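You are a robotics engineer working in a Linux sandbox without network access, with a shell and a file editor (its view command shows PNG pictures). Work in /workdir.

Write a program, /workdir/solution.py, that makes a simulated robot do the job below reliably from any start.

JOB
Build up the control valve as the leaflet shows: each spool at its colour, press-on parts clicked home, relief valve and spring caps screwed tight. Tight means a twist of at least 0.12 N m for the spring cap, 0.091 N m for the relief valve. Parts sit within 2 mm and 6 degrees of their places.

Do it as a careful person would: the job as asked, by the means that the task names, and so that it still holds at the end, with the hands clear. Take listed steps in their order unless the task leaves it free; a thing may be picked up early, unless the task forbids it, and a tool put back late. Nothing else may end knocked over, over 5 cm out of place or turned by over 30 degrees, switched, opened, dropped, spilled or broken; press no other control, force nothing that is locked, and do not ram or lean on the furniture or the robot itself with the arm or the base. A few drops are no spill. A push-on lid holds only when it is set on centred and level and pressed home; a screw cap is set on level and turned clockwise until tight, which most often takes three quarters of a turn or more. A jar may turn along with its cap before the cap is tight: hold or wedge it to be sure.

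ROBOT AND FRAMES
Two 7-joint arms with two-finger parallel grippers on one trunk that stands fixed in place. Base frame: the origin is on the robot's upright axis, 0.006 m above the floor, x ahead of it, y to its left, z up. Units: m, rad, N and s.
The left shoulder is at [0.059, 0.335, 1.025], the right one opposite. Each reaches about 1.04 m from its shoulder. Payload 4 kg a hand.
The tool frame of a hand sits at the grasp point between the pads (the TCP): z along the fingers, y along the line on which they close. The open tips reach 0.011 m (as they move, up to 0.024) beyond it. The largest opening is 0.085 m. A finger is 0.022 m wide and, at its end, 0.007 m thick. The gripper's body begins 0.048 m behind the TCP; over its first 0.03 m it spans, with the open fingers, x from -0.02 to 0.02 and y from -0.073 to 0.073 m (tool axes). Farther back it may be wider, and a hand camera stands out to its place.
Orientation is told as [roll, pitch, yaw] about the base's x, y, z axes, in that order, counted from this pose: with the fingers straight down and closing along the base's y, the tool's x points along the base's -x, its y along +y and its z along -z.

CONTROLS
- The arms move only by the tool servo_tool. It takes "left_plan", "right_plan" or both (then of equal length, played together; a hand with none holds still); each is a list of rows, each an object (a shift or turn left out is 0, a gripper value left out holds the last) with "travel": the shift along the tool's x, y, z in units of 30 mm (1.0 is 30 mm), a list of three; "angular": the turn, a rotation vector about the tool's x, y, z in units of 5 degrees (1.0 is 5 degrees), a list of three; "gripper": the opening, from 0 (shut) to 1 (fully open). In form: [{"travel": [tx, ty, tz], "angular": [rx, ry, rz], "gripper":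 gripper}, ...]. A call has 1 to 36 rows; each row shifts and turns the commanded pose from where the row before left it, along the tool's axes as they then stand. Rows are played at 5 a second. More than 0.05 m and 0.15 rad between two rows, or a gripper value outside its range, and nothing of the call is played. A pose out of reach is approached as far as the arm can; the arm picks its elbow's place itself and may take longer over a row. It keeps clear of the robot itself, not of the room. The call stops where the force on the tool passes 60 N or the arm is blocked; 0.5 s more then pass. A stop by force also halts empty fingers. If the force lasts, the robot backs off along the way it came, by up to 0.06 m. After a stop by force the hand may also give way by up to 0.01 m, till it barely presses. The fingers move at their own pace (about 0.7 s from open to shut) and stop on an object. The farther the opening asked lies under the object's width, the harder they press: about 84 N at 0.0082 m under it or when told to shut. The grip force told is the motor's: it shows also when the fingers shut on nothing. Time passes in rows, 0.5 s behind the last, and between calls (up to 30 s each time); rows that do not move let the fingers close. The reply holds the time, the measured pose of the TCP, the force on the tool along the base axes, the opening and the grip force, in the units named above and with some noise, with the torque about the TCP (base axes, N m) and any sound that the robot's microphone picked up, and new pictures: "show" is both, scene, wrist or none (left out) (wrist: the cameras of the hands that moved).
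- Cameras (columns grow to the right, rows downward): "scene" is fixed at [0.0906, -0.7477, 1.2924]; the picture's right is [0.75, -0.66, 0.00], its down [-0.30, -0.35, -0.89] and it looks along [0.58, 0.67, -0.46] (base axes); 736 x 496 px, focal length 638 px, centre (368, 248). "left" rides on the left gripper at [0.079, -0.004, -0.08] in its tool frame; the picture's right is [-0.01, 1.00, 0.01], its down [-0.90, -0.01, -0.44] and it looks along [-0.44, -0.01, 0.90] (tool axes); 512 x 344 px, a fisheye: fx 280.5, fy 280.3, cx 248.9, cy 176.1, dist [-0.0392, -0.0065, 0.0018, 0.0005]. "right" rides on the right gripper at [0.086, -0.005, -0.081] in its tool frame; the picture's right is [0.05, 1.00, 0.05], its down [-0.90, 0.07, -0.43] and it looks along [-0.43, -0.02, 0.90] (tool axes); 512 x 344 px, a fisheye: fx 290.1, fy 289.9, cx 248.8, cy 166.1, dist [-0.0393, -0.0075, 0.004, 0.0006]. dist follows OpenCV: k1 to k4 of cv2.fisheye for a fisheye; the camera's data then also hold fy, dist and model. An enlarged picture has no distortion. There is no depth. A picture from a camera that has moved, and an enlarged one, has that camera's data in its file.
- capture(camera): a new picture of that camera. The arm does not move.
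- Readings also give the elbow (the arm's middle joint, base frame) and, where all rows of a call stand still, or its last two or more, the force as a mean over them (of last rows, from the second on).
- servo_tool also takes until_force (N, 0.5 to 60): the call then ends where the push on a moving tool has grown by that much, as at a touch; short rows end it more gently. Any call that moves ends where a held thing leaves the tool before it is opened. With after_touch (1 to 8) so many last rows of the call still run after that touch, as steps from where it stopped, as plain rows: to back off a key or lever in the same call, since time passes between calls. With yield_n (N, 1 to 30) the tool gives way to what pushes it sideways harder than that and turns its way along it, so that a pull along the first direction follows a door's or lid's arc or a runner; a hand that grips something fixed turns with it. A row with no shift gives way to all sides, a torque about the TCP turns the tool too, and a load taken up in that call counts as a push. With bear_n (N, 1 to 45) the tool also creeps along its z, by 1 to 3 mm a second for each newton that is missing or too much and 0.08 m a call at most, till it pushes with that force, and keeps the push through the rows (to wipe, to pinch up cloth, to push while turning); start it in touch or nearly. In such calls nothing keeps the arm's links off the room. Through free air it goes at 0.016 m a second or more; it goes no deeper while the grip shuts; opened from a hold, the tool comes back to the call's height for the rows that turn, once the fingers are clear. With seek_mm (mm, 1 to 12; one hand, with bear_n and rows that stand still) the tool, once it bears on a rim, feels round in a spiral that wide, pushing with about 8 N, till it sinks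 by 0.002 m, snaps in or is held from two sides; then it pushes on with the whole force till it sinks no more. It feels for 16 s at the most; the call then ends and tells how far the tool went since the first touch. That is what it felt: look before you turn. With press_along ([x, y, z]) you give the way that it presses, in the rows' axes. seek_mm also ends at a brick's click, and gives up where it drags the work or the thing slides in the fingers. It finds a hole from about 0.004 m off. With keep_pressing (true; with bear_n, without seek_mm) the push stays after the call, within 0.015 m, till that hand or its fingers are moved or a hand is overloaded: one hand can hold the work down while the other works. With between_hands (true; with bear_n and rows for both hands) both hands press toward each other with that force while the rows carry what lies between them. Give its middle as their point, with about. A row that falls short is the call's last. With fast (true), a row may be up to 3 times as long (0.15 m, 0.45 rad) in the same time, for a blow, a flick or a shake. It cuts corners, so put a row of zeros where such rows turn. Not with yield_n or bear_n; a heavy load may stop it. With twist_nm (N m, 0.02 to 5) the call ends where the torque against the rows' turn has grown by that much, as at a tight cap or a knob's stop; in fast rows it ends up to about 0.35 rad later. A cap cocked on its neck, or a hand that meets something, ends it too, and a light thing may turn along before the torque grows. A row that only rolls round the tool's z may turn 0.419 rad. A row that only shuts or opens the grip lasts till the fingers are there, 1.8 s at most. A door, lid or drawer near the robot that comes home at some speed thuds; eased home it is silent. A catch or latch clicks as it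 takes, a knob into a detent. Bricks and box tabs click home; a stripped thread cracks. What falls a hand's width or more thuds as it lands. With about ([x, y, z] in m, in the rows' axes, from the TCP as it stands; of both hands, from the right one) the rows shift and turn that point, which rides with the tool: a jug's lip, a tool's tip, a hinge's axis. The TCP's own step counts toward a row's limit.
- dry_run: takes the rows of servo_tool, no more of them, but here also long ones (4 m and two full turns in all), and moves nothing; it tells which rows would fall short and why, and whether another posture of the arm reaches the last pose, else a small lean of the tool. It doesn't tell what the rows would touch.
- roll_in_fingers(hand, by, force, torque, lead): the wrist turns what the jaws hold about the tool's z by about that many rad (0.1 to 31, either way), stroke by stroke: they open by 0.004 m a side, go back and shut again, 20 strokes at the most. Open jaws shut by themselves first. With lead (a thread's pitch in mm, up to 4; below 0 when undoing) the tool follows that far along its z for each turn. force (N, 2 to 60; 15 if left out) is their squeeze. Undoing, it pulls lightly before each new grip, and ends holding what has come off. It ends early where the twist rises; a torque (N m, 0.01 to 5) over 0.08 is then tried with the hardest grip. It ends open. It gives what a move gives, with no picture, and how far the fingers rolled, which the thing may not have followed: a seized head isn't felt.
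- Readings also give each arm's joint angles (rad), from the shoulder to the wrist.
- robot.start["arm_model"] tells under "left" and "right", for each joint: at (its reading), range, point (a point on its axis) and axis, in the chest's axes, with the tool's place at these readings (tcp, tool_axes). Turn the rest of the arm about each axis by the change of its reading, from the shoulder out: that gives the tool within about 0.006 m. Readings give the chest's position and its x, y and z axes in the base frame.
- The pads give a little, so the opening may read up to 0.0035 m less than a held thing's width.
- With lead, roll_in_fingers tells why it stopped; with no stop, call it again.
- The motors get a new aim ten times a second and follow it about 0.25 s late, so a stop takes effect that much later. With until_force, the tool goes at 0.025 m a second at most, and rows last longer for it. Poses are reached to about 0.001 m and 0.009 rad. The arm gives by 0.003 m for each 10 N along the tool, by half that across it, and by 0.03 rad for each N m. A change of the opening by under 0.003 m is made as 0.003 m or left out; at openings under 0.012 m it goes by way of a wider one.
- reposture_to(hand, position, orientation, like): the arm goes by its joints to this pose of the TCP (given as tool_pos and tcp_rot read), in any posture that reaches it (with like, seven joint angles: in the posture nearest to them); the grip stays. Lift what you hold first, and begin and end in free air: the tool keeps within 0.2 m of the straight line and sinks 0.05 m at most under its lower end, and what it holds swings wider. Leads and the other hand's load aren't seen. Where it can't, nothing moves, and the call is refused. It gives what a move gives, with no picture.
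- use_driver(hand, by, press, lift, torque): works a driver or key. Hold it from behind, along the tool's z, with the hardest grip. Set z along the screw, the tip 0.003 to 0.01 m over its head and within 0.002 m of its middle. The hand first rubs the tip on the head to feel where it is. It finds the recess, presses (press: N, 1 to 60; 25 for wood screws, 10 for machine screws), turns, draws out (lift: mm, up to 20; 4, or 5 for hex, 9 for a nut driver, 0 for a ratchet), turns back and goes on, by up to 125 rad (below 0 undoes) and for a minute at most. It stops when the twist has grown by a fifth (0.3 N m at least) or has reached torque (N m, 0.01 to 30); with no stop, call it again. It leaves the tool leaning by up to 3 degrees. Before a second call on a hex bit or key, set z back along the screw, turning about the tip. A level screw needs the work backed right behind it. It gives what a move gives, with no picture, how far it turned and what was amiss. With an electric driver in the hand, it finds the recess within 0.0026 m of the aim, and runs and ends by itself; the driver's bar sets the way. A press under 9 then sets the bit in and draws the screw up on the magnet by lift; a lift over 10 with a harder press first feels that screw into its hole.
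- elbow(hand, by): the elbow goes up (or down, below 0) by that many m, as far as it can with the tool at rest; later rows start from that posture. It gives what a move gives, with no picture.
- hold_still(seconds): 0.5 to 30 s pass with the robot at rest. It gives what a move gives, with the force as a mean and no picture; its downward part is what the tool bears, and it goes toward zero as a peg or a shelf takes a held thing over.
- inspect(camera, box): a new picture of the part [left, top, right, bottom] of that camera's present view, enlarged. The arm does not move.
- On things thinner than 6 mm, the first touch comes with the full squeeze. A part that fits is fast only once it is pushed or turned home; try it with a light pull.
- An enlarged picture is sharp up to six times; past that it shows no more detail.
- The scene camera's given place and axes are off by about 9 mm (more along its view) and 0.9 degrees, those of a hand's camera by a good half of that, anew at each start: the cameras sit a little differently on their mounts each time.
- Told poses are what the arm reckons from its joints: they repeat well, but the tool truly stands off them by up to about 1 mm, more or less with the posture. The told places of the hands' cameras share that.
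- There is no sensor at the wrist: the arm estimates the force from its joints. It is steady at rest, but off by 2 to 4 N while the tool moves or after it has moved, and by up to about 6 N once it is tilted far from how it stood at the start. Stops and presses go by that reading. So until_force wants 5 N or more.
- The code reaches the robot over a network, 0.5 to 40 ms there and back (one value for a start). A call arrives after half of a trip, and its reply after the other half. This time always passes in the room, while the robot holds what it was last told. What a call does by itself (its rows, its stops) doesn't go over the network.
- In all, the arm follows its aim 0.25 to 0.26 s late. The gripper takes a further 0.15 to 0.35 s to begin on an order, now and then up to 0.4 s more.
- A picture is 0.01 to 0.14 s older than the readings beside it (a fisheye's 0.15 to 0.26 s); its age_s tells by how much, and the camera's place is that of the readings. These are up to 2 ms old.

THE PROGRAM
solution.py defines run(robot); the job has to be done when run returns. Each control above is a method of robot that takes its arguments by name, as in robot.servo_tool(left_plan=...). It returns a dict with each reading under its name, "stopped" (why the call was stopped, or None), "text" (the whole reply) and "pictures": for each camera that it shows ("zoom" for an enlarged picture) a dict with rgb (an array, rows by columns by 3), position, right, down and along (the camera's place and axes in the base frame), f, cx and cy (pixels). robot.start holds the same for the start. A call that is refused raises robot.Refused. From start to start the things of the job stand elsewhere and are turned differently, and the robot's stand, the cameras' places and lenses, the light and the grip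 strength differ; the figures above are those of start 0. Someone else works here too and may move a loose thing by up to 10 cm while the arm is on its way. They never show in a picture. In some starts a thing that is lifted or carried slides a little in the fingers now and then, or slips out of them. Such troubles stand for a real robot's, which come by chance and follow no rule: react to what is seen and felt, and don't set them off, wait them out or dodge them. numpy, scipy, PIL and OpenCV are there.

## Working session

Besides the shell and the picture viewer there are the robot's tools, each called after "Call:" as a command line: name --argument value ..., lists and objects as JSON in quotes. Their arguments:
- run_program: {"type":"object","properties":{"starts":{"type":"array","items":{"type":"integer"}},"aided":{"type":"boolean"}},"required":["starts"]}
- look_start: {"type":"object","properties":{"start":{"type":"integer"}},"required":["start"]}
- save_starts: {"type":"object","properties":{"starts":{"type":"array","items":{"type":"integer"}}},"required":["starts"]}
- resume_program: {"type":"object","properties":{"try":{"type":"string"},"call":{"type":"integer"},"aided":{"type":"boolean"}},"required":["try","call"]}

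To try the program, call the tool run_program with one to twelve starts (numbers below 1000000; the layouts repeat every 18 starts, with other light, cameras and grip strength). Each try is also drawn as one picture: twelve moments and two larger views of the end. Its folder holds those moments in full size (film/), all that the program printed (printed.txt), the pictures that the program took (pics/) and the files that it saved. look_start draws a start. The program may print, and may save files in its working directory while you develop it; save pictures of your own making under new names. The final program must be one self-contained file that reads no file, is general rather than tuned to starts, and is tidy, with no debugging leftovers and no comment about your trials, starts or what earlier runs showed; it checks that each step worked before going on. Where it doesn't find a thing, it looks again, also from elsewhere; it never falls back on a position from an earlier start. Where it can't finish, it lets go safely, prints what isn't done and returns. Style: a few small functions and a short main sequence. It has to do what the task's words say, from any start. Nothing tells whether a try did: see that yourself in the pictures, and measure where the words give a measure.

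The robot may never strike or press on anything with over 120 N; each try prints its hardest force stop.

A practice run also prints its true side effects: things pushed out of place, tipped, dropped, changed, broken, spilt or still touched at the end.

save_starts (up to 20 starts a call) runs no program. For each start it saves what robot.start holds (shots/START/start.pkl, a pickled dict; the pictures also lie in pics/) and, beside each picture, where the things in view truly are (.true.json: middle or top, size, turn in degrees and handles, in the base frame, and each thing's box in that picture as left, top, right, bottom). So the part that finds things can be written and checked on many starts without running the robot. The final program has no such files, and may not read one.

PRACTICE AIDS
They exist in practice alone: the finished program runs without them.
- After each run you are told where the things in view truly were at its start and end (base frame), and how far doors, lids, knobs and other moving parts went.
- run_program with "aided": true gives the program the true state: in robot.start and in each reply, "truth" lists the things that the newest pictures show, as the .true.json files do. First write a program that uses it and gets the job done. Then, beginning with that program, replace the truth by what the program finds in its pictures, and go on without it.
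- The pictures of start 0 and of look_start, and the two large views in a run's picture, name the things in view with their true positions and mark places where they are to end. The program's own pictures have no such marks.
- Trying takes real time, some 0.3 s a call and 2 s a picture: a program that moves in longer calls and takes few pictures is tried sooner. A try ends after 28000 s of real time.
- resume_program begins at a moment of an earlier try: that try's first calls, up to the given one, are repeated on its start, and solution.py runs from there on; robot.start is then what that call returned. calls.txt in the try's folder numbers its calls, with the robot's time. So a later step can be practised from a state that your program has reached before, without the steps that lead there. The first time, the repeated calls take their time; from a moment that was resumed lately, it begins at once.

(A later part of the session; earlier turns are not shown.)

```bash
cd /workdir && cat src/a_head.py src/a_zdbg.py src/b_view.py src/c_hand.py
```

```text
"""Builds up the control valve in the leaflet's order.

The hand cameras map the bench and are calibrated on the valve body. Each part is then
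looked at from close by, picked up, fitted by feel and checked.
Lengths of parts are told in mm for a kit of size 1; the kit's true size is measured.
"""
import contextlib
import functools
import itertools
from dataclasses import dataclass, replace

import cv2
import numpy as np
from scipy import ndimage
from scipy.optimize import least_squares
from scipy.spatial.transform import Rotation

UP = np.array([0.0, 0.0, 1.0])
DOWN = np.diag([-1.0, 1.0, -1.0])
TURN = 2 * np.pi
CELL = 0.002


class Trouble(Exception):
    """A step did not go as it should."""


def heading(angle):
    return np.array([np.cos(angle), np.sin(angle), 0.0])


CIRCLE = np.array([heading(angle) for angle in np.arange(40) * TURN / 40])


def unit(v):
    return v / np.linalg.norm(v)


def wrap(angle):
    return (angle + np.pi) % TURN - np.pi


def tilted(yaw, tilt=0.0):
    """A hand's angles: its yaw and a level rotation vector, here one about the closing line."""
    return np.array([yaw, -tilt * np.sin(yaw), tilt * np.cos(yaw)])


def attitude(angles):
    """The tool's axes at these angles."""
    return cv2.Rodrigues(np.r_[angles[1:], 0])[0] @ cv2.Rodrigues(angles[0] * UP)[0] @ DOWN


#DBG<
import pickle, time, os, sys
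np.set_printoptions(precision=4, suppress=True, linewidth=220)
DBG = {'n': 0, 't': 0, 'calls': 0, 'live': False}
def log(*a):
    if not DBG['live']: return print(*a)
    with open('log.txt', 'a') as f: print(f"#{DBG['calls']} {DBG['t']:.0f}s", *a, file=f)
def say(h, tag):
    r = h.reply
    extra = [l for l in r['text'].split('\n') if not l.startswith(('t:', 'left_', 'right_', 'chest', 'left joints', 'right joints'))]
    log(f"[{tag}] {h.side[0]} p={h.place} a={h.angles.round(3)} F={h.force} Tz={r[h.side+'_wrist_torque'][2]} w={h.width} gf={r[h.side+'_gripper_force']}", *[e[:330] for e in extra])
class Spy:
    def __init__(s, robot):
        s._r = robot; s.start = robot.start; s.Refused = robot.Refused; DBG['live'] = True; DBG['robot'] = s
    def __getattr__(s, name):
        def call(**kw):
            DBG['calls'] += 1
            r = getattr(s._r, name)(**kw)
            DBG['t'] = r.get('t', DBG['t'])
            if name == 'inspect' and kw['camera'] != 'scene':
                p = dict(r['pictures']['zoom']); p['side'] = kw['camera']; p['truth'] = r.get('truth'); p['rgb'] = None; p.update(DBG.get('extra', {}))
                pickle.dump(p, open(f"c{DBG['calls']:04d}.pkl", 'wb'))
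                cv2.imwrite(f"c{DBG['calls']:04d}.png", r['pictures']['zoom']['rgb'][..., ::-1])
            if r.get('truth'): DBG['truth'] = r['truth']
            return r
        return call
def scene_zoom(name, P, half=0.06):
    robot = DBG['robot']
    if 'scene' not in DBG:
        DBG['scene'] = (robot.start.get('pictures') or {}).get('scene') or robot.capture(camera='scene')['pictures']['scene']
    c = DBG['scene']; d = np.array(P) - c['position']; z = d @ c['along']
    u = c['cx'] + c['f'] * (d @ c['right']) / z; v = c['cy'] + c['f'] * (d @ c['down']) / z; h = c['f'] * half / z
    u = np.clip(u, h * 1.48, 736 - h * 1.48); v = np.clip(v, h, 496 - h)
    r = robot.inspect(camera='scene', box=[max(0, int(u - h * 1.48)), max(0, int(v - h)), min(736, int(u + h * 1.48)), min(496, int(v + h))])
    cv2.imwrite(f"s{DBG['calls']:04d}_{name}.png", r['pictures']['zoom']['rgb'][..., ::-1])
def truth_near(P, name=''):
    T = [t for t in DBG.get('truth', []) if name in t['name']]
    if not T: return None
    t = min(T, key=lambda t: np.linalg.norm(np.array(t['centre']) - P))
    return (t['name'], t['centre'], t['foot_top_z'], t['tilt'], t['yaw'])
def dump_bench(f):
    B = f.bench; b = B.body
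    log('BENCH', [sum(p.kind is k for p in B.loose) for k in KINDS], [(p.kind.name, p.axis.round(1)) for p in B.loose if p.axis[2] < 0.9])
    pickle.dump(dict(body=(b.origin, b.yaw, b.mm), top=B.top, blocks=B.blocks, scenery=B.scenery.heights, loose=[(p.kind.name, p.middle, p.axis, p.colour) for p in B.loose],
        cal={h.side: (h.body.origin, h.body.yaw, h.body.mm, h.mount) for h in f.hands}, left=len(f.seats), seated=f.seated), open(f'bench{f.surveys - 1}.pkl', 'wb'))
def check_load(hand, tag):
    p = hand.held(); DBG['note'] = (tag, p.kind.name, p.middle, p.axis, p.mm)
    v = hand.picture(p.middle, 0.02 + p.kind.length * p.mm / 2)
    q, sc = fit_edges([v], p, Ground(0))
    log(tag, 'in hand', (q.middle - p.middle) @ hand.axes * 1000, round(sc, 2), 'w', hand.width, truth_near(p.middle), p.middle)
def verify(f):
    b = f.bench.body; T = {}
    for w in (*BORES, RELIEF_PORT, *PORTS):
        scene_zoom('v', b.at(w + 20 * UP), 0.025)
        T.update({(t['name'], *t['centre']): t for t in DBG.get('truth', [])})
        if not T: break
    scene_zoom('end', b.origin, 0.1)
    out = []
    for seat in leaflet(f.colours) if T else ():
        p = seat.part(b, seat.home); name = {'seal': 'spool seal', 'spring': 'centring', 'spool': seat.colour}.get(seat.kind.name, seat.kind.name)
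        c = [(np.array(t['centre']) - p.middle) * 1000 for t in T.values() if name in t['name']]
        e = min(c, key=np.linalg.norm, default=np.full(3, 999)); out.append(f'{e[2]:.1f}' + ('' if np.hypot(*e[:2]) < 2 else '!'))
    log('VERIFY', *out)
#DBG>
# ---------------------------------------------------------------- pictures

class View:
    """An enlarged picture of a hand camera; `mount` corrects the camera's told place."""

    def __init__(self, picture, mount, fingers):
        self.rgb = picture["rgb"]
        self.told_place = np.array(picture["position"])
        self.told_axes = np.array([picture["right"], picture["down"], picture["along"]])
        self.lens = np.array([[picture["f"], 0, picture["cx"] - 0.5],
                              [0, picture["f"], picture["cy"] - 0.5], [0, 0, 1]])
        self.slopes = {}
        self.correct(mount)
        self.free = ~self.cover(fingers)

    def correct(self, mount):
        self.place = self.told_place + mount[:3] @ self.told_axes
        self.matrix = self.lens @ Rotation.from_rotvec(mount[3:]).as_matrix() @ self.told_axes
        return self

    def pixels(self, points):
        seen = (points - self.place) @ self.matrix.T
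        return seen[..., :2] / np.maximum(seen[..., 2:], 1e-3)

    def on_level(self, pixel, z):
        ray = np.linalg.solve(self.matrix, [pixel[0], pixel[1], 1.0])
        return self.place + ray * (z - self.place[2]) / ray[2]

    def cover(self, solids):
        """The pixels that convex solids, each given by its corners, fill."""
        return filled(self.rgb.shape[:2], [self.pixels(solid) for solid in solids])

    def within(self, mask, points):
        u, v = np.moveaxis(np.int64(np.floor(self.pixels(points) + 1.5)), -1, 0)
        return np.pad(mask, 1)[np.clip(v, 0, mask.shape[0] + 1), np.clip(u, 0, mask.shape[1] + 1)]

    def shows(self, points):
        return self.within(self.free, points)

    def colours(self, points):
        at = self.pixels(points).astype(np.float32)
        flat = at.reshape(-1, at.shape[-2], 2)
        found = cv2.remap(self.rgb.astype(np.float32), flat, None, cv2.INTER_LINEAR, borderMode=cv2.BORDER_REPLICATE)
        return found.reshape(at.shape[:-1] + (3,))

    def scale(self, point):
        """Pixels to the metre at that point."""
        return self.lens[0, 0] / ((point - self.place) @ self.matrix[2])

    def tints(self):
        """Masks of the bare wood and of the ways in which things stand out from it."""
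        red, green, blue = cv2.split(np.log(cv2.GaussianBlur(np.float32(self.rgb), (0, 0), 1) + 8))
        hue, saturation, value = hsv(self.rgb)
        brown = self.free & (hue > 4) & (hue < 66) & (saturation > 0.2) & (saturation < 0.88) & (abs(value - 120) < 95)
        redder, yellower, lighter = (shade - np.median(shade[brown] if brown.any() else shade)
                                     for shade in (red - green, green - blue, green))
        wood = (np.hypot(redder, yellower) < 0.16) & (lighter < 0.5)
        grey = ~wood & (redder + yellower < -0.2) & (redder > -0.45)
        glow = redder + lighter / 4
        return {"wood": wood, "green": redder < -0.42, "orange": ~wood & (glow > 0.26), "grey": grey,
                "amber": ~wood & (glow < 0.34) & ((redder + yellower > -0.2) | (value > 250)),
                "pale": grey & (lighter > 0), "dark": grey & (lighter < 0.1), "light": lighter > 0.35}

    def detail(self, points):
        """The contrast of fine lines at each point."""
        sigma = max(0.7, 0.00025 * self.scale(points[0]))
        smooth = cv2.GaussianBlur(np.log(np.float32(self.rgb).mean(-1) + 30), (0, 0), sigma)
        bend = cv2.Laplacian(smooth, -1, scale=sigma ** 2)
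        return abs(cv2.remap(bend, np.float32(self.pixels(points))[None], None, cv2.INTER_LINEAR)[0])

    def edges(self, points, runs, blur):
        """How clearly, from 0 to 1, an edge passes each point in the direction given."""
        if not points.size:
            return np.zeros(points.shape[:-1])
        sigma = 2 ** round(np.log2(max(1.0, blur * self.scale(points[0, 0]))))
        if sigma not in self.slopes:
            smooth = cv2.GaussianBlur(np.log(np.float32(self.rgb) + 30), (0, 0), sigma)
            self.slopes[sigma] = [cv2.Sobel(smooth, -1, dx, 1 - dx, scale=sigma / 8) for dx in (1, 0)]
        at = self.pixels(points)
        run = self.pixels(points + 1e-4 * runs) - at
        run /= np.linalg.norm(run, axis=-1, keepdims=True) + 1e-9
        du, dv = (cv2.remap(slope, np.float32(at), None, cv2.INTER_LINEAR) for slope in self.slopes[sigma])
        across = np.linalg.norm(du * run[..., 1:] - dv * run[..., :1], axis=-1)
        along = np.linalg.norm(du * run[..., :1] + dv * run[..., 1:], axis=-1)
        return across / (across + 2 * along + 0.1)


def filled(shape, outlines):
    """A mask with the convex hull of each outline, given as (column, row) pairs, filled in."""
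    mask = np.zeros(shape, np.uint8)
    for outline in outlines:
        cv2.fillConvexPoly(mask, cv2.convexHull(np.int32(np.clip(outline, -1e4, 1e4) * 16)), 1, shift=4)
    return mask > 0


def hsv(rgb):
    """Hue in degrees, saturation 0 to 1 and value 0 to 255."""
    flat = cv2.cvtColor(np.float32(rgb).reshape(-1, 1, 3), cv2.COLOR_RGB2HSV)
    return np.moveaxis(flat.reshape(np.shape(rgb)), -1, 0)


def paints(rgb):
    """Masks of the three colours that tell the spools apart."""
    hue, saturation, value = hsv(rgb)
    vivid = (saturation > 0.4) & (value > 60)
    return {"red": vivid & ((hue > 315) | (hue < 28)), "yellow": vivid & (hue > 28) & (hue < 75),
            "blue": vivid & (hue > 183) & (hue < 255)}


def blobs(mask, least, most):
    """Middle and mask of each patch whose area lies between the bounds."""
    count, labels, stats, middles = cv2.connectedComponentsWithStats(np.uint8(mask))
    return [(middles[i], labels == i) for i in range(1, count) if least < stats[i, 4] < most]


def level_grid(xs, ys, z):
    return np.stack(np.broadcast_arrays(xs[:, None], ys[None, :], z), -1)


# ---------------------------------------------------------------- arms

UPPER_ARM, FOREARM, WRIST_TO_TCP = 0.4208, 0.3143, 0.3096
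REACH = 0.731
ELBOW_UP = [-0.73, 0.15, 0, 1.6, 0, 1.4, 2.27]
OPEN = 0.085
PAD = 0.011     # half a finger's width
GIVE = 0.0006   # how far the aim runs ahead of the tool for each newton that it presses
SPREAD = 0.25   # how far the tool would slide outward meanwhile, as a share of that
WRIST_BOXES = np.array([[(-20, 20), (-30, 30), (-99, -48)], [(-37, 37), (-22, 22), (-360, -99)],
                        [(-22, 22), (-38, 38), (-360, -99)], [(-51, -33), (-17, 17), (-118, -81)],
                        [(62, 106), (-19, 21), (-112, -67)], [(35, 66), (-13, 13), (-128, -95)],
                        [(35, 76), (-44, 44), (-168, -137)]]) / 1000


def tip_length(width):
    """How far the fingertips stand beyond the TCP at this opening."""
    return np.sqrt(0.0572 ** 2 - (width / 2 - 0.0052) ** 2) - 0.0329


def finger_boxes(width):
    """Both fingers as boxes: x, y and z ranges in the tool's axes."""
    pad, tip = 500 * width, 1000 * tip_length(width)
    one = np.array([[(-11, 11), (pad, pad + 7.5), (tip - 38, tip)],
                    [(-8, 8), (pad + 7, pad + 14), (tip - 45, tip - 7)],
                    [(-20, 20), (pad + 1, pad + 14), (-48, tip - 38)],
                    [(-14, 14), (pad + 14, pad + 33), (-60, tip - 33)],
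                    [(-14, 14), (pad + 30, 52 + pad / 2), (-60, -30)],
                    [(-14, 14), (30, 66 + pad / 6), (-85, -52)]]) / 1000
    return np.vstack([one, one * [[1], [-1], [1]]])


def corners(box):
    return np.array(list(itertools.product(*box)))


@functools.cache
def hand_points(width):
    """Points on those faces of the hand that can face the bench."""
    clouds = []
    for box in np.vstack([finger_boxes(width), WRIST_BOXES]):
        cloud = corners([np.linspace(a, b, int(abs(b - a) / 0.013) + 2) for a, b in box])
        clouds.append(cloud[np.isin(cloud[:, 0], box[0]) | (cloud[:, 2] == box[2, 1])])
    return np.vstack(clouds)


def between(start, end, step=0.04, turn=0.14):
    """Poses at even steps after the first pose, up to the second."""
    shift, swing = end[0] - start[0], end[1] - start[1]
    count = int(max(np.linalg.norm(shift) / step, (abs(swing[0]) + np.hypot(*swing[1:])) / turn)) + 1
    return [(start[0] + shift * i / count, start[1] + swing * i / count) for i in range(1, count + 1)]


class Hand:
    """One arm. A pose is a place of the TCP and the angles that `attitude` takes."""

    def __init__(self, robot, side):
        self.robot, self.side = robot, side
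        self.sign = 1 if side == "left" else -1
        self.shoulder = np.array([0.06, 0.33 * self.sign, robot.start["chest position"][2]])
        self.parking = self.shoulder + [0.3, 0.27 * self.sign, 0.03], tilted(1.6 * self.sign)
        self.mount = np.zeros(6)
        self.body = None    # the valve body, as this arm reckons it
        self.load = None    # the part in the fingers, in the tool's axes
        self.clicks = 0     # how often in this step it has heard a part snap home, less how often one pop loose
        self.asked_width = OPEN
        self.read(robot.start)
        self.aim = self.place, self.angles
        self.fisheye = robot.capture(camera=side)["pictures"][side]
        self.camera_place = (self.fisheye["position"] - self.place) @ self.axes
        self.camera_axes = np.array([self.fisheye[way] for way in ("right", "down", "along")]) @ self.axes

    def call(self, control, **arguments):
        try:
            reply = control(**arguments)
        except self.robot.Refused as refusal:
            raise Trouble(f"the robot refused: {refusal}") from refusal
        heard = str(reply.get("heard"))
        self.clicks += heard.count("snap") - heard.count("pop")
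        if reply.get('heard'): log('[HEARD] heard:', heard, self.side, list(arguments))  #DBG
        return reply

    def read(self, reply):
        self.reply = reply  #DBG
        self.stopped = bool(reply["stopped"])
        self.place = np.array(reply[self.side + "_tool_pos"])
        turned = Rotation.from_euler("xyz", reply[self.side + "_tcp_rot"])
        self.axes = turned.as_matrix() @ DOWN
        self.force = np.array(reply[self.side + "_force"])
        self.twist = reply[self.side + "_wrist_torque"][2]
        self.width = reply[self.side + "_gripper_width"]
        self.pinching = reply[self.side + "_gripper_force"] > 0.5 or self.width > self.asked_width + 0.002
        self.elbow = np.array(reply[self.side + "_elbow"])
        swing = np.cross(self.axes[:, 2], UP) / np.sinc(np.arccos(min(-self.axes[2, 2], 1)) / np.pi)
        yaw = (Rotation.from_rotvec(-swing) * turned).as_rotvec()[2]
        spin = -self.sign * reply[self.side + "_joint angles"][6]
        self.angles = np.array([self.unwound(self.place, yaw, spin), *swing[:2]])

    def easy_yaw(self, place):
        """The yaw at which the last joint stands in the middle of its range."""
        out = place - self.shoulder
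        return np.arctan2(out[1], out[0]) + np.pi

    def unwound(self, place, yaw, spin):
        """The yaw, counted so that moving between two yaws never crosses the last joint's stop."""
        near = self.easy_yaw(place) + spin
        return near + wrap(yaw - near)

    def posture(self, place, axes):
        """Stretch of the arm, bend of the wrist and angle of the last joint, with the elbow up."""
        out = place - WRIST_TO_TCP * axes[:, 2] - self.shoulder
        stretch = np.linalg.norm(out)
        droop = np.arccos(np.clip((stretch ** 2 + FOREARM ** 2 - UPPER_ARM ** 2) / (2 * stretch * FOREARM), -1, 1))
        rise = np.arcsin(out[2] / stretch) - droop
        forearm = (np.cos(rise) * unit(out * [1, 1, 0]) + np.sin(rise) * UP) @ axes
        outward = forearm[:2] @ (out @ axes)[:2] > 0
        return stretch, np.arccos(forearm[2]) * (1 if outward else -1), np.arctan2(forearm[1], forearm[0])

    def strain(self, place, axes):
        """How awkward a pose is for the arm; infinite if it is beyond it."""
        stretch, bend, spin = self.posture(place, axes)
        if not (0.27 < stretch < REACH and 0.2 < bend < 1.95 and abs(spin) < 2.7):
            return np.inf
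        return 0.7 * (stretch / REACH) ** 16 + 0.03 / bend ** 2 + 0.4 * (spin / 2.7) ** 4

    def within_reach(self, place, angles):
        """The pose, drawn level toward the shoulder as far as the arm's length asks, and righted as far as the wrist does."""
        axes = attitude(angles)
        out = place - WRIST_TO_TCP * axes[:, 2] - self.shoulder
        level = out * [1, 1, 0]
        drawn = place - unit(level) * max(np.linalg.norm(level) - np.sqrt(REACH ** 2 - out[2] ** 2) + 1e-4, 0)
        if 0.15 < self.posture(drawn, axes)[1] < 1.98 or np.hypot(*angles[1:]) < 0.1:
            return drawn, angles
        return self.within_reach(place, angles * [1, 0.98, 0.98])

    def pose(self, place, angles):
        spin = self.posture(place, attitude(angles))[2]
        return self.within_reach(place, np.array([self.unwound(place, angles[0], spin), *angles[1:]]))

    def held(self):
        """The load in the base's axes."""
        return replace(self.load, middle=self.place + self.axes @ self.load.middle, axis=self.axes @ self.load.axis)

    def unfold(self):
        """Goes to the parking place with the elbow up."""
        place, angles = self.parking
        self.read(self.call(self.robot.reposture_to, hand=self.side, position=list(place),
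                            orientation=[0, 0, angles[0]], like=ELBOW_UP))
        self.aim = self.place, self.angles

    def raise_elbow(self):
        """Brings the elbow back up if it has wandered to one side."""
        wrist = self.place - WRIST_TO_TCP * self.axes[:, 2]
        log(f'elbow {(self.elbow - self.shoulder) @ unit(np.cross(wrist - self.shoulder, UP)):.3f}', self.side, self.reply[self.side + "_joint angles"])  #DBG
        if abs((self.elbow - self.shoulder) @ unit(np.cross(wrist - self.shoulder, UP))) > 0.12:
            self.read(self.call(self.robot.elbow, hand=self.side, by=0.3))
            say(self, f'RAISED {(self.elbow - self.shoulder) @ unit(np.cross(wrist - self.shoulder, UP)):.3f} {(self.place - self.aim[0]) * 1000} {self.reply[self.side + "_joint angles"]}')  #DBG

    def rows(self, poses):
        """Rows that lead from the arm's aim through these poses."""
        rows = []
        for (place, angles), (goal, goal_angles) in itertools.pairwise([self.aim, *poses]):
            axes = attitude(angles)
            turn = Rotation.from_matrix(axes.T @ attitude(goal_angles)).as_rotvec(degrees=True)
            rows.append({"travel": list((goal - place) @ axes / 0.03), "angular": list(turn.round(6) / 5)})
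        return rows

    def play(self, rows, **options):
        """Plays the rows up to any stop, and makes sure that the load is still there."""
        for first in range(0, len(rows), 36):
            self.read(self.call(self.robot.servo_tool, **{self.side + "_plan": rows[first:first + 36]}, **options))
            if self.stopped:
                self.aim = self.place, self.angles
                break
        if self.load and not self.pinching:
            say(self, 'SLIP')  #DBG
            load, self.load = self.load, None
            self.grip(max(self.width - 0.003, 0.002))
            self.aim = self.place, self.angles
            self.load = load if self.pinching and self.width > 0.003 else None
            raise Trouble("it came loose in the fingers" if self.load else "it slipped out of the fingers")

    def follow(self, poses, width=None, settle=True):
        """Moves through free air. Rows count from the arm's aim, which is kept track of here."""
        place, angles = poses[-1]
        for _ in range(3):
            rows = self.rows(poses + poses[-1:] * (3 * settle))
            if width is not None:
                rows.insert(len(poses), {"gripper": min(width / OPEN, 1.0)})
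            self.play(rows)
            miss = np.linalg.norm(self.place - place) + 0.1 * np.linalg.norm(self.angles - angles)
            trust = 0.2 if miss < 0.0032 else 1.0
            self.aim = place + trust * (self.place - place), angles + trust * (self.angles - angles)
            if self.stopped or miss > 0.0032: say(self, f'follow miss {miss*1000:.1f}')  #DBG
            if self.stopped or miss > 0.04 or np.linalg.norm(self.force) > 15:
                break
            if miss < (0.0032 if settle else 0.01):
                return
            poses = between(self.aim, (place, angles))
        if self.stopped or miss > 0.005:
            raise Trouble(f"the {self.side} arm was stopped on its way")

    def go(self, place, angles=None, **options):
        self.follow(between(self.aim, self.pose(place, self.aim[1] if angles is None else angles)), **options)

    def lower(self, place):
        """Goes down to that place or until it touches; tells whether it touched."""
        angles = self.aim[1]
        self.play(self.rows(between(self.aim, (place, angles), 0.005)), until_force=7)
        self.aim = np.r_[place[:2], self.place[2]] if self.stopped else place, angles
        say(self, f'lower {place[2]:.4f}')  #DBG
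        return self.stopped

    def press(self, force):
        """Pushes straight down. The aim leans toward the shoulder, since the arm spreads as it gives."""
        angles, along = self.aim[1], unit(SPREAD * unit((self.shoulder - self.place) * [1, 1, 0]) - UP)
        self.play([{}] * 8, bear_n=force, press_along=list(along @ attitude(angles)))
        if not self.stopped:
            self.aim = self.place + along * GIVE * max(self.force[2], 0), angles
        say(self, f'press {force}')  #DBG

    def seek(self, force):
        """Feels round for a way down."""
        self.play([{}] * 8, bear_n=force, press_along=list(-UP @ attitude(self.aim[1])), seek_mm=4)
        self.aim = self.place - UP * GIVE * max(self.force[2], 0), self.angles
        say(self, f'seek {force}')  #DBG

    def turn(self, poses, **options):
        """Rolls the upright hand through poses that lie on one upright line."""
        rows = self.rows([(poses[0][0], tilted(self.aim[1][0])), *poses])
        self.aim = poses[-1]
        self.play(rows, **options)
        if options: say(self, 'turn')  #DBG

    def grip(self, width):
        self.asked_width = width
        self.play([{"gripper": float(np.clip(width / OPEN, 0, 1))}])

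    def grips(self, width):
        """Whether the fingers press on something of this width."""
        return self.pinching and width - 0.007 < self.width < width + 0.0032

    def picture(self, point, radius):
        """An enlarged picture of what lies within `radius` of the point."""
        lens = self.fisheye
        seen = self.camera_axes @ ((point - self.place) @ self.axes - self.camera_place) - self.mount[:3]
        ends = (seen[:2] + [[-radius, 0], [radius, 0]]) / max(seen[2], 0.03)
        matrix = np.array([[lens["f"], 0, lens["cx"]], [0, lens["fy"], lens["cy"]], [0, 0, 1]])
        (left, v0), (right, v1) = cv2.fisheye.distortPoints(ends[None], matrix, np.array(lens["dist"], float))[0]
        height, width = lens["rgb"].shape[:2]
        row = np.clip((v0 + v1) / 2, 8, height - 8)
        box = [np.clip(left, 0, width - 20), row - 8, np.clip(right, 20, width), row + 8]
        DBG['extra'] = dict(side=self.side, mount=self.mount, place=self.place, axes=self.axes, width=self.width, point=point, note=DBG.pop('note', None))  #DBG
        reply = self.call(self.robot.inspect, camera=self.side, box=[int(round(edge)) for edge in box])
        fingers = [self.place + corners(box) @ self.axes.T for box in finger_boxes(max(self.width - 0.002, 0))]
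        return View(reply["pictures"]["zoom"], self.mount, fingers)
```

```bash
cd /workdir && cat src/d_valve.py src/e_parts.py src/f_bench.py
```

```text
# ---------------------------------------------------------------- the valve body

BORES = np.array([[0, 58.0, 0], [0, 0, 0], [0, -58.0, 0]])
MARKS = BORES + [-34.5, 0, 0]
PORTS = np.array([[-33.5, 87.0, 0], [-33.5, -29.0, 0]])
RELIEF_PORT = np.array([0, 116.0, 0])
LANDMARKS = np.vstack([MARKS, PORTS, RELIEF_PORT])
HOLE_RADII = (9.1, 9.1, 10.2)
MARK_HALF = 9.0


@dataclass
class Body:
    """The top face: origin at the middle bore, x away from the marks, y toward the relief port."""
    origin: np.ndarray
    yaw: float
    mm: float

    def at(self, local):
        return self.origin + self.mm * Rotation.from_euler("z", self.yaw).apply(
            np.reshape(local, (-1, 3))).reshape(np.shape(local))

    def solids(self):
        """The block, its base plate, the fittings on its front and the bosses on its top."""
        boxes = [[(-50, 24), (-87, 143), (-105, 0)], [(-55, 32), (-110, 166), (-105, -92)]]
        boxes += [[(-56, -50), (y - 15, y + 15), (-105, 0)] for y in BORES[:, 1]]
        boss = np.vstack([15.5 * CIRCLE, 15.5 * CIRCLE + 8.5 * UP])
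        return [self.at(corners(box)) for box in boxes] + [self.at(bore + boss) for bore in BORES]


def body_likeness(view, body):
    """How much darker the holes are than the grey paint round them."""
    ring = np.array([heading(a) for a in np.arange(8) * TURN / 8])
    holes = LANDMARKS[3:, None]
    if not view.shows(body.at(LANDMARKS)).all():
        return 0.0
    inside = np.median(view.colours(body.at(holes + 4 * ring))[..., 2], 1)
    around = np.median(view.colours(body.at(holes + 15 * ring)), 1)
    if hsv(around)[1].max() > 0.33:
        return 0.0
    return np.min(1 - inside / (around[:, 2] + 1))


def spot_body(views, z=0.84):
    """A first guess of the body, from its three colour marks in a row."""
    grid = level_grid(np.arange(0.3, 0.9, 0.001), np.arange(-0.45, 0.45, 0.001), z)
    guesses = []
    for view in views:
        shown = view.shows(grid)
        patches = [[(name, grid[int(round(v)), int(round(u))]) for (u, v), _ in
                    blobs(ndimage.binary_opening(mask & shown, iterations=2), 80, 700)]
                   for name, mask in paints(view.colours(grid)).items()]
        for (first, a), (second, b) in itertools.permutations(sum(patches, []), 2):
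            for i, j in ((0, 1), (1, 2), (0, 2)):
                mm = np.linalg.norm(a - b) / (BORES[i, 1] - BORES[j, 1])
                if first != second and 0.00085 < mm < 0.0012:
                    body = Body(np.zeros(3), np.arctan2(b[0] - a[0], a[1] - b[1]), mm)
                    body.origin = a - body.at(MARKS[i] - [8, 0, 0])
                    guesses.append((body_likeness(view, body), body))
    likeness, body = max(guesses, key=lambda guess: guess[0], default=(0, None))
    return body if likeness > 0.4 else None


def landmark_outline(index):
    """Points on a landmark's edge, from the landmark, and their outward normals."""
    if index >= len(MARKS):
        normals = np.array([heading(a) for a in np.arange(48) * TURN / 48])
        return normals * HOLE_RADII[index - len(MARKS)], normals
    run = np.linspace(-1, 1, 12)[:, None]
    points = [run * [0, 6, 0], run * [4, 0, 0] + [-7, MARK_HALF, 0], run * [4, 0, 0] + [-7, -MARK_HALF, 0]]
    return np.vstack(points), np.repeat([[1.0, 0, 0], [0, 1, 0], [0, -1, 0]], 12, 0)


def find_landmark(view, body, index, doubt):
    """The pixel of a mark's back edge or a hole's middle, if it lies within `doubt` mm."""
    edge, normals = landmark_outline(index)
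    middle = LANDMARKS[index]
    paint = np.median(view.colours(body.at(level_grid(np.arange(-6, 19, 2), np.arange(-20, 21, 2), 0) + middle)), (0, 1))
    steps = np.arange(-doubt, doubt + 0.1, 0.75)
    shifts = level_grid(steps, steps, 0).reshape(-1, 1, 3)

    def unlike(offset):
        seen = view.colours(body.at(middle + shifts + edge + offset * normals))
        return np.minimum(np.linalg.norm(seen - paint, axis=-1) / np.linalg.norm(paint), 0.4).mean(1)

    contrast = unlike(-1.5) + unlike(-3) - unlike(0.7) - unlike(2.2)
    middle = middle + shifts[np.argmax(contrast), 0]
    if contrast.max() < 0.3 or not view.shows(body.at(middle + edge + 2 * normals)).all():
        return None
    depth = np.arange(2.5, -2.5, -0.05)
    seen = view.colours(body.at(middle + edge[:, None] + normals[:, None] * depth[:, None]))
    slope = np.linalg.norm(ndimage.gaussian_filter1d(seen, 3, axis=1, order=1), axis=-1)
    peaks = (slope >= ndimage.maximum_filter1d(slope, 9, axis=1)) & (slope > 0.25 * slope.max(1, keepdims=True))
    offsets = depth[np.argmax(peaks, 1)]
    design = np.c_[normals[:, :2], np.ones(len(edge))]
    fit = least_squares(lambda x: design @ x - offsets, np.zeros(3), loss="cauchy", f_scale=0.15)
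    if np.median(np.abs(fit.fun)) > 0.3:
        return None
    return view.pixels(body.at(middle + [*fit.x[:2], 0]))


def adjust(views, body, doubt, top=None):
    """Fits the body and the camera's mount to the landmarks seen, and to the height felt."""
    sightings = [(view, index, find_landmark(view, body, index, doubt))
                 for view in views for index in range(len(LANDMARKS))]
    sightings = [sighting for sighting in sightings if sighting[2] is not None]
    if len(sightings) < 12:
        raise Trouble("the valve body's marks and holes do not show")

    def misfit(x):
        places = Body(x[:3], x[3], x[4] / 1000).at(LANDMARKS)
        for view in views:
            view.correct(x[5:])
        errors = [view.pixels(places[index]) - pixel for view, index, pixel in sightings]
        return np.r_[np.ravel(errors), x[5:8] / 0.01, x[8:] / 0.02, 0 if top is None else (x[2] - top) / 0.0003]

    first = np.r_[body.origin, body.yaw, body.mm * 1000, np.zeros(6)]
    fit = least_squares(misfit, first, loss="soft_l1", x_scale=0.001)
    x = fit.x
    log('adjust', len(sightings), 'rms', np.sqrt(np.mean(fit.fun[:-7] ** 2)).round(2), 'max', np.abs(fit.fun).max().round(2), x[:5], x[5:] * 1000)  #DBG
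    return Body(x[:3], x[3], x[4] / 1000), x[5:]


# ---------------------------------------------------------------- the loose parts

@dataclass(frozen=True)
class Kind:
    """A round part. Its profile, from the foot up, and its further edges are (height, radius) pairs."""
    name: str
    tint: str
    profile: tuple
    grip: tuple             # the heights between which the pads take it
    rings: tuple = ()
    knurl: tuple = ()       # heights at which a knurl tells its top
    squeeze: float = 0.0035  # m by which the jaws close under its width
    slope: float = 0.0      # rad by which its axis rises when it lies on its side

    @property
    def length(self):
        return self.profile[-1][0]

    @property
    def radius(self):
        return max(radius for _, radius in self.profile)

    def radius_at(self, heights):
        return np.interp(heights, *zip(*self.profile), left=0, right=0)


PLUG = Kind("port plug", "pale", ((0, 7.8), (8.2, 8.2), (8.2, 10.9), (10.4, 10.9), (10.4, 7), (22.2, 7), (23, 6.2)),
            grip=(13.5, 22.2), slope=-0.31)
RELIEF = Kind("relief valve", "grey", ((0, 7), (22, 7), (22, 9), (33.6, 9), (33.6, 13.4), (47.6, 13.4), (47.6, 5), (64, 5)),
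              grip=(37, 47.6), squeeze=0.0045, slope=0.085)
TAMPER = Kind("tamper cap", "orange", ((0, 8.9), (18.6, 8.9), (20, 7.5)), grip=(6, 18.6), rings=((0, 5.3), (14.8, 8.9)))
SEAL = Kind("seal", "green", ((0, 11.8), (10, 11.8)), grip=(4, 10), rings=((0, 8.3), (10, 8.3)), squeeze=0.0042)
SPOOL = Kind("spool", "grey", ((0, 7.5), (91.8, 7.5), (91.8, 10.3), (97.8, 10.3), (97.8, 5.9), (131, 5.9), (132, 4.9)),
             grip=(104, 131), squeeze=0.008, slope=0.03)
SPRING = Kind("spring", "dark", ((0, 8.5), (1, 9), (24.8, 9), (25.8, 8.5)), grip=(10, 24.8), rings=((0, 6.9), (25.8, 6.9)))
RETAINER = Kind("retainer", "amber", ((0, 9.9), (11.3, 9.9), (12.1, 9.2)), grip=(3, 11.3), rings=((0, 6.2),))
CAP = Kind("spring cap", "grey", ((0, 18.4), (60, 18.4), (61.4, 17)), grip=(30, 60), rings=((0, 15.6), (57.3, 18.4)),
           knurl=(45, 48, 51, 54), squeeze=0.008)
KINDS = PLUG, RELIEF, TAMPER, SEAL, SPOOL, SPRING, RETAINER, CAP


@dataclass(eq=False)
class Part:
    """`axis` points from the part's foot to its top; `mm` is the length of one mm of its kind."""
    kind: Kind
    middle: np.ndarray
    axis: np.ndarray
    mm: float
    colour: str = ""
    likeness: float = 1.0

    def along(self, height):
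        return self.middle + self.axis * (height - self.kind.length / 2) * self.mm

    def frame(self, toward):
        front = unit(toward - (toward @ self.axis) * self.axis)
        return np.array([front, np.cross(self.axis, front), self.axis])

    def ring(self, height, radius):
        return self.along(height) + radius * self.mm * CIRCLE @ self.frame(np.eye(3)[np.argmin(abs(self.axis))])

    def solids(self):
        return [np.vstack(pair) for pair in itertools.pairwise(self.ring(*step) for step in self.kind.profile)]

    def resting(self, spot, axis):
        """The same part as it would stand or lie on that spot."""
        if abs(axis[2]) < 0.5:
            axis = np.cos(self.kind.slope) * unit(axis * [1, 1, 0]) + np.sin(self.kind.slope) * UP
        rise = max(radius * np.hypot(*axis[:2]) + (self.kind.length / 2 - z) * axis[2] for z, radius in self.kind.profile)
        return replace(self, middle=spot + rise * self.mm * UP, axis=axis)

    def outline(self, eye):
        """Points on the edges that show from `eye`, and the edges' directions there."""
        frame = self.frame(eye - self.middle)
        eye = frame @ (eye - self.along(0)) / self.mm
        kind = self.kind
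        points = [CIRCLE * radius + z * UP for z, radius in kind.profile + kind.rings]
        runs = [np.cross(UP, CIRCLE)] * len(points)
        heights = np.arange(0.7, kind.length - 1, 1.5)
        radii = kind.radius_at(heights)
        forward = np.minimum(radii / eye[0], 1)
        points += [np.c_[radii * forward, side * radii * np.sqrt(1 - forward ** 2), heights] for side in (-1, 1)]
        runs += [np.tile(UP, (len(line), 1)) for line in points[len(runs):]]
        points, runs = np.vstack(points), np.vstack(runs)
        rays = points + (eye - points) / np.linalg.norm(eye) * np.geomspace(0.6, 60, 14)[:, None, None]
        hidden = np.any(np.hypot(rays[..., 0], rays[..., 1]) < kind.radius_at(rays[..., 2]) - 0.1, 0)
        return self.along(0) + self.mm * points[~hidden] @ frame, runs[~hidden] @ frame


def fit_edges(views, part, ground, shifts=np.eye(3)[:2], span=0.004):
    """Shifts the part, and turns it if it lies, till its edges are those of the pictures; also tells how well."""
    spin = UP * (abs(part.axis[2]) < 0.5)
    steps = np.array(list(itertools.product((0, -1, 1, -2, 2), repeat=len(shifts) + int(spin[2]))))
    lever = max(part.kind.length / 2, part.kind.radius) * part.mm
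    for step in span / 2 ** np.arange(1, np.log2(span / 0.0001)):
        moves = step * steps[:, :len(shifts)] @ np.array(shifts)
        turns = Rotation.from_rotvec(step / lever * steps[:, -1:] * spin).as_matrix()
        strengths = []
        for view in views:
            points, runs = part.outline(view.place)
            shown = view.shows(points) & ~ground.hides(points, view.place)
            points = (points[shown] - part.middle) @ turns.transpose(0, 2, 1) + part.middle + moves[:, None]
            strengths.append(view.edges(points, runs[shown] @ turns.transpose(0, 2, 1), 0.5 * step))
        strengths = np.hstack(strengths)
        best = np.argmax(strengths.sum(1))
        part = replace(part, middle=part.middle + moves[best], axis=turns[best] @ part.axis)
    return part, strengths[best].sum() / (len(strengths[best]) + 10)


def fit_tint(views, part, span):
    """Shifts the part to where its tint fills its outline and ends there; also tells how well."""
    half = int((span + np.hypot(part.kind.length / 2, part.kind.radius) * part.mm * 1.3) / CELL) + 3
    line = np.arange(-half, half + 1) * CELL
    grid = level_grid(line, line, 0) + part.middle
    corners, scores = np.vstack(part.solids()), 0
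    for view in views:
        rays = corners - view.place
        shadow = view.place + rays * (part.middle[2] - view.place[2]) / rays[:, 2:]
        inside = np.float32(filled(grid.shape[:2], [(shadow - grid[0, 0])[:, 1::-1] / CELL]))
        core, rim = cv2.erode(inside, None), cv2.dilate(inside, None) - inside
        tint = np.where(view.shows(grid), view.within(view.tints[part.kind.tint], grid), 0.3)
        scores = scores + cv2.filter2D(tint, -1, core / core.sum() - rim / rim.sum()) / len(views)
    scores[np.linalg.norm(grid - part.middle, axis=-1) > span] = -1
    best = np.unravel_index(np.argmax(cv2.blur(scores, (3, 3))), scores.shape)
    return replace(part, middle=grid[best]), scores[best]


def marking(views, part):
    """From -1 to 1: whether the part's knurl shows where it should."""
    found = []
    for view, height in itertools.product(views, part.kind.knurl):
        points = part.ring(height, part.kind.radius)
        facing = (points - part.along(height)) / (part.kind.radius * part.mm)
        shown = view.shows(points) & (facing @ unit(view.place - part.along(height)) > 0.3)
        found += list(view.detail(points)[shown])
    return np.tanh(np.log(np.mean(found) / 0.009 + 0.01)) if len(found) > 10 else 0.0


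def paint_at(views, points):
    """The spool colour that these points have, if any."""
    seen = np.vstack([view.colours(points)[view.shows(points)] for view in views] + [np.zeros(3)])
    count, name = max((mask.sum(), name) for name, mask in paints(seen).items())
    return name if count > 0.2 * len(seen) else ""


def identify(views, spot, mm, ground, kinds):
    """The part that rests at this spot, on whichever face, or None."""
    near = level_grid(np.arange(-5, 6) * CELL, np.arange(-5, 6) * CELL, 0.008) + spot
    views = [view for view in views if view.shows(spot) and not ground.hides(near[5], view.place)[5]]
    found = []
    for kind in kinds:
        if not any(view.within(view.tints[kind.tint], near).mean() > 0.2 for view in views):
            continue
        part, span = Part(kind, spot, UP, mm), max(0.008, 0.3 * kind.length * mm)
        lying = [fit_tint(views, part.resting(spot, axis), span) for axis in CIRCLE[:20:1 if kind.length > 30 else 2]]
        for part, fill in (fit_tint(views, part.resting(spot, UP), span), max(lying, key=lambda fit: fit[1])):
            for way in ((1,) if kind in (SEAL, SPRING) else (1, -1)) * int(fill > 0.25):
                fitted, edges = fit_edges(views, part.resting(np.r_[part.middle[:2], spot[2]], way * part.axis), ground)
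                found.append((edges + 0.3 * fill + 0.06 * marking(views, fitted) + 0.02 * fitted.axis[2], fitted))
    log('identify', spot[:2], len(views), *[f"| {f[1].kind.name} {f[1].axis[2]:.0f} {f[0]:.2f}" for f in sorted(found, key=lambda f: -f[0])[:3]])  #DBG
    score, part = max(found, key=lambda fit: fit[0], default=(0, None))
    if score < 0.55:
        return None
    return replace(part, likeness=score, colour=paint_at(views, part.ring(95, 9)) if part.kind is SPOOL else "")


# ---------------------------------------------------------------- the bench

MAP_X, MAP_Y = np.arange(0.1, 1.15, CELL), np.arange(-0.75, 0.75, CELL)
RACK = np.array([(-100, 100), (-22, 22), (0, 69)])
SLOTS = np.outer([-1.5, -0.5, 0.5, 1.5], [49.85, 0, 0])


def cells(points):
    return (points[..., :2] - [MAP_X[0], MAP_Y[0]]) / CELL


class Ground:
    """A map of heights."""

    def __init__(self, heights, solids=()):
        tops = np.zeros((len(MAP_X), len(MAP_Y)), np.float32)
        for solid in sorted(solids, key=lambda solid: solid[:, 2].max()):
            cv2.fillConvexPoly(tops, cv2.convexHull(np.int32(cells(solid)[:, ::-1] * 16)), solid[:, 2].max(), shift=4)
        self.heights = np.maximum(tops, np.float32(heights))

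    def under(self, points):
        i, j = np.moveaxis(np.int64(cells(points) + 0.5), -1, 0)
        return self.heights[i.clip(0, len(MAP_X) - 1), j.clip(0, len(MAP_Y) - 1)]

    def clearance(self, points):
        return np.min(points[..., 2] - self.under(points))

    def widened(self, margin):
        size = 2 * round(margin / CELL) + 1
        return Ground(cv2.dilate(self.heights, cv2.getStructuringElement(cv2.MORPH_ELLIPSE, (size, size))))

    def hides(self, points, eye):
        rays = points + (eye - points) * np.linspace(0.005, 0.5, 30)[:, None, None]
        return np.any(rays[..., 2] < self.under(rays) - 0.002, 0)


def share(views, tint, z, solids=()):
    """For each cell of the map at that height: in what share of the pictures it has this tint; NaN if in none."""
    grid, seen, tinted = level_grid(MAP_X, MAP_Y, z), 0, 0
    for view in views:
        free = view.free & ~ndimage.binary_dilation(view.cover(solids), iterations=2)
        state = view.within(free * (1 + np.uint8(view.tints[tint])), grid)
        seen, tinted = seen + (state > 0), tinted + (state > 1)
    return tinted / np.where(seen, seen, np.nan)


def find_rack(light, table, mm):
    """The rack, by its top in a map of what is light."""
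    fits = []
    for yaw in np.radians(np.arange(0, 180, 2)):
        outline = Body(np.zeros(3), yaw, mm).at(corners(RACK))[:, 1::-1] / CELL + 70
        inside = np.float32(filled((141, 141), [outline]))
        rim = cv2.dilate(inside, None, iterations=4) - inside
        inside -= cv2.erode(inside, None, iterations=5)
        _, score, _, (j, i) = cv2.minMaxLoc(cv2.filter2D(light, -1, inside / inside.sum() - 1.2 * rim / rim.sum()))
        fits.append((score, yaw, MAP_X[i], MAP_Y[j]))
    score, yaw, x, y = max(fits)
    log('rack', np.array([score, yaw, x, y]))  #DBG
    if score < 0.25:
        raise Trouble("the rack does not show")
    return Body(np.array([x, y, table]), yaw, mm)


def racked(views, slot, mm, ground):
    """The spool or relief valve that stands in this slot, or None."""
    spool, as_spool = fit_edges(views, Part(SPOOL, slot + 70.2 * mm * UP, UP, mm), ground)
    valve, as_valve = fit_edges(views, Part(RELIEF, slot + 74 * mm * UP, UP, mm), ground)
    spool.colour = paint_at(views, np.vstack([spool.ring(97.8, 8.5), spool.ring(95, 9.5)]))
    log('slot', spool.colour, round(as_spool, 2), round(as_valve, 2), (spool.middle - slot)[:2], (valve.middle - slot)[:2])  #DBG
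    likeness, part = (as_spool, spool) if spool.colour and as_spool > as_valve else (as_valve, valve)
    return replace(part, likeness=0.3 + likeness) if likeness > 0.31 else None


def hull(mask):
    return filled(mask.shape, [np.argwhere(mask)[:, ::-1]])


def furniture(covered):
    """Heights of the large things: the leaflet leans back from its foot, the others stand upright."""
    heights = np.zeros(covered.shape)
    for _, mask in blobs(covered, 250, np.inf):
        mask = hull(mask)
        depth = ndimage.maximum_filter1d(np.cumsum(mask, 0), 41, axis=1) * CELL
        heights = np.maximum(heights, mask * (np.minimum(2.3 * depth, 0.27) if mask.sum() > 4000 else 0.27))
    return heights


def matches(seats, parts):
    """For each seat, the likeliest part that suits it and is not yet taken, or None."""
    found = []
    for seat in seats:
        suited = [part for part in parts if seat.suits(part) and part not in found]
        found.append(max(suited, key=lambda part: part.likeness, default=None))
    return found


class Bench:
    """What is known of the bench: the fixed things, the loose parts and the parts already fitted."""

    def __init__(self, body):
        self.body, self.mm = body, body.mm
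        self.table = body.origin[2] - 105 * body.mm
        self.loose, self.fitted = [], []

    def chart(self, views, seats):
        """Maps it all anew from pictures taken from high above, looking for the parts for these seats."""
        wood = share(views, "wood", self.table) > 0.5
        self.top = ndimage.binary_erosion(hull(max((mask for _, mask in blobs(wood, 500, np.inf)), key=np.sum)), iterations=2)
        light = np.nan_to_num(share(views, "light", self.table + RACK[2, 1] * self.mm), nan=1)
        rack = find_rack(np.float32(np.where(self.top, light, 1)), self.table, self.mm)
        self.blocks = self.body.solids() + [rack.at(corners(RACK))]
        self.fixed = Ground(self.table, self.blocks)
        self.loose = list(filter(None, (racked(views, slot, self.mm, self.fixed) for slot in rack.at(SLOTS))))
        for limit in (0.25, 0.45, 0.7):
            self.search(views, seats, self.covered(views, limit), self.table)
        fitted = [solid for part in self.fitted for solid in part.solids()]
        for kind, z in itertools.product(self.missing(seats), np.unique(self.fixed.heights)[1:]):
            self.search(views, seats, (self.fixed.heights == z) & (share(views, kind.tint, z + 0.005, fitted) > 0.7), z)
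        self.scenery = Ground(self.table + furniture(self.covered(views, 0.25)), self.blocks)

    def missing(self, seats):
        return {seat.kind for seat, part in zip(seats, matches(seats, self.loose)) if not part}

    def search(self, views, seats, mask, z):
        """Looks for the missing parts in the patches of this map, resting at that height."""
        kinds = self.missing(seats)
        for (j, i), _ in blobs(mask, 20, 2000):
            part = identify(views, np.array([MAP_X[round(i)], MAP_Y[round(j)], z]), self.mm, self.fixed, kinds)
            if part and all(np.linalg.norm(part.middle - other.middle) > 0.012 for other in self.loose + self.fitted):
                self.loose.append(part)
        self.loose = list(filter(None, matches(seats, self.loose)))

    def covered(self, views, limit):
        """Where something not yet known covers the bench top."""
        known = self.blocks + [solid for part in self.loose + self.fitted for solid in part.solids()]
        mask = self.top & (share(views, "wood", self.table + 0.005, known) < limit)
        mask = ndimage.binary_opening(ndimage.binary_fill_holes(ndimage.binary_closing(mask)), iterations=2)
        for _, large in blobs(mask, 4000, np.inf):
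            mask |= np.maximum.accumulate(large)
        return mask

    def ground(self, without=()):
        """The heights of everything but these parts."""
        parts = [part for part in self.loose + self.fitted if part not in without]
        return Ground(self.scenery.heights, [solid for part in parts for solid in part.solids()])

    def rise(self, part):
        """How far the part has to be lifted to be free of the rack or body that it stands in."""
        return max(0.015, self.fixed.under(part.middle) - part.along(0)[2] + 0.02)

    def free_spots(self, without):
        """The roomiest spot in each of several parts of the bench top."""
        room = ndimage.distance_transform_edt(self.top & (self.ground(without).heights < self.table + 0.002)) * CELL
        grid = level_grid(MAP_X, MAP_Y, self.table)
        for x, y in ((0.46, -0.08), (0.46, 0.08), (0.55, -0.25), (0.55, 0.25), (0.66, -0.42), (0.66, 0.42)):
            merit = np.minimum(room, 0.1) - 3 * np.linalg.norm(grid - [x, y, self.table], axis=-1) ** 2 - (room < 0.04)
            yield grid.reshape(-1, 3)[np.argmax(merit)]
```

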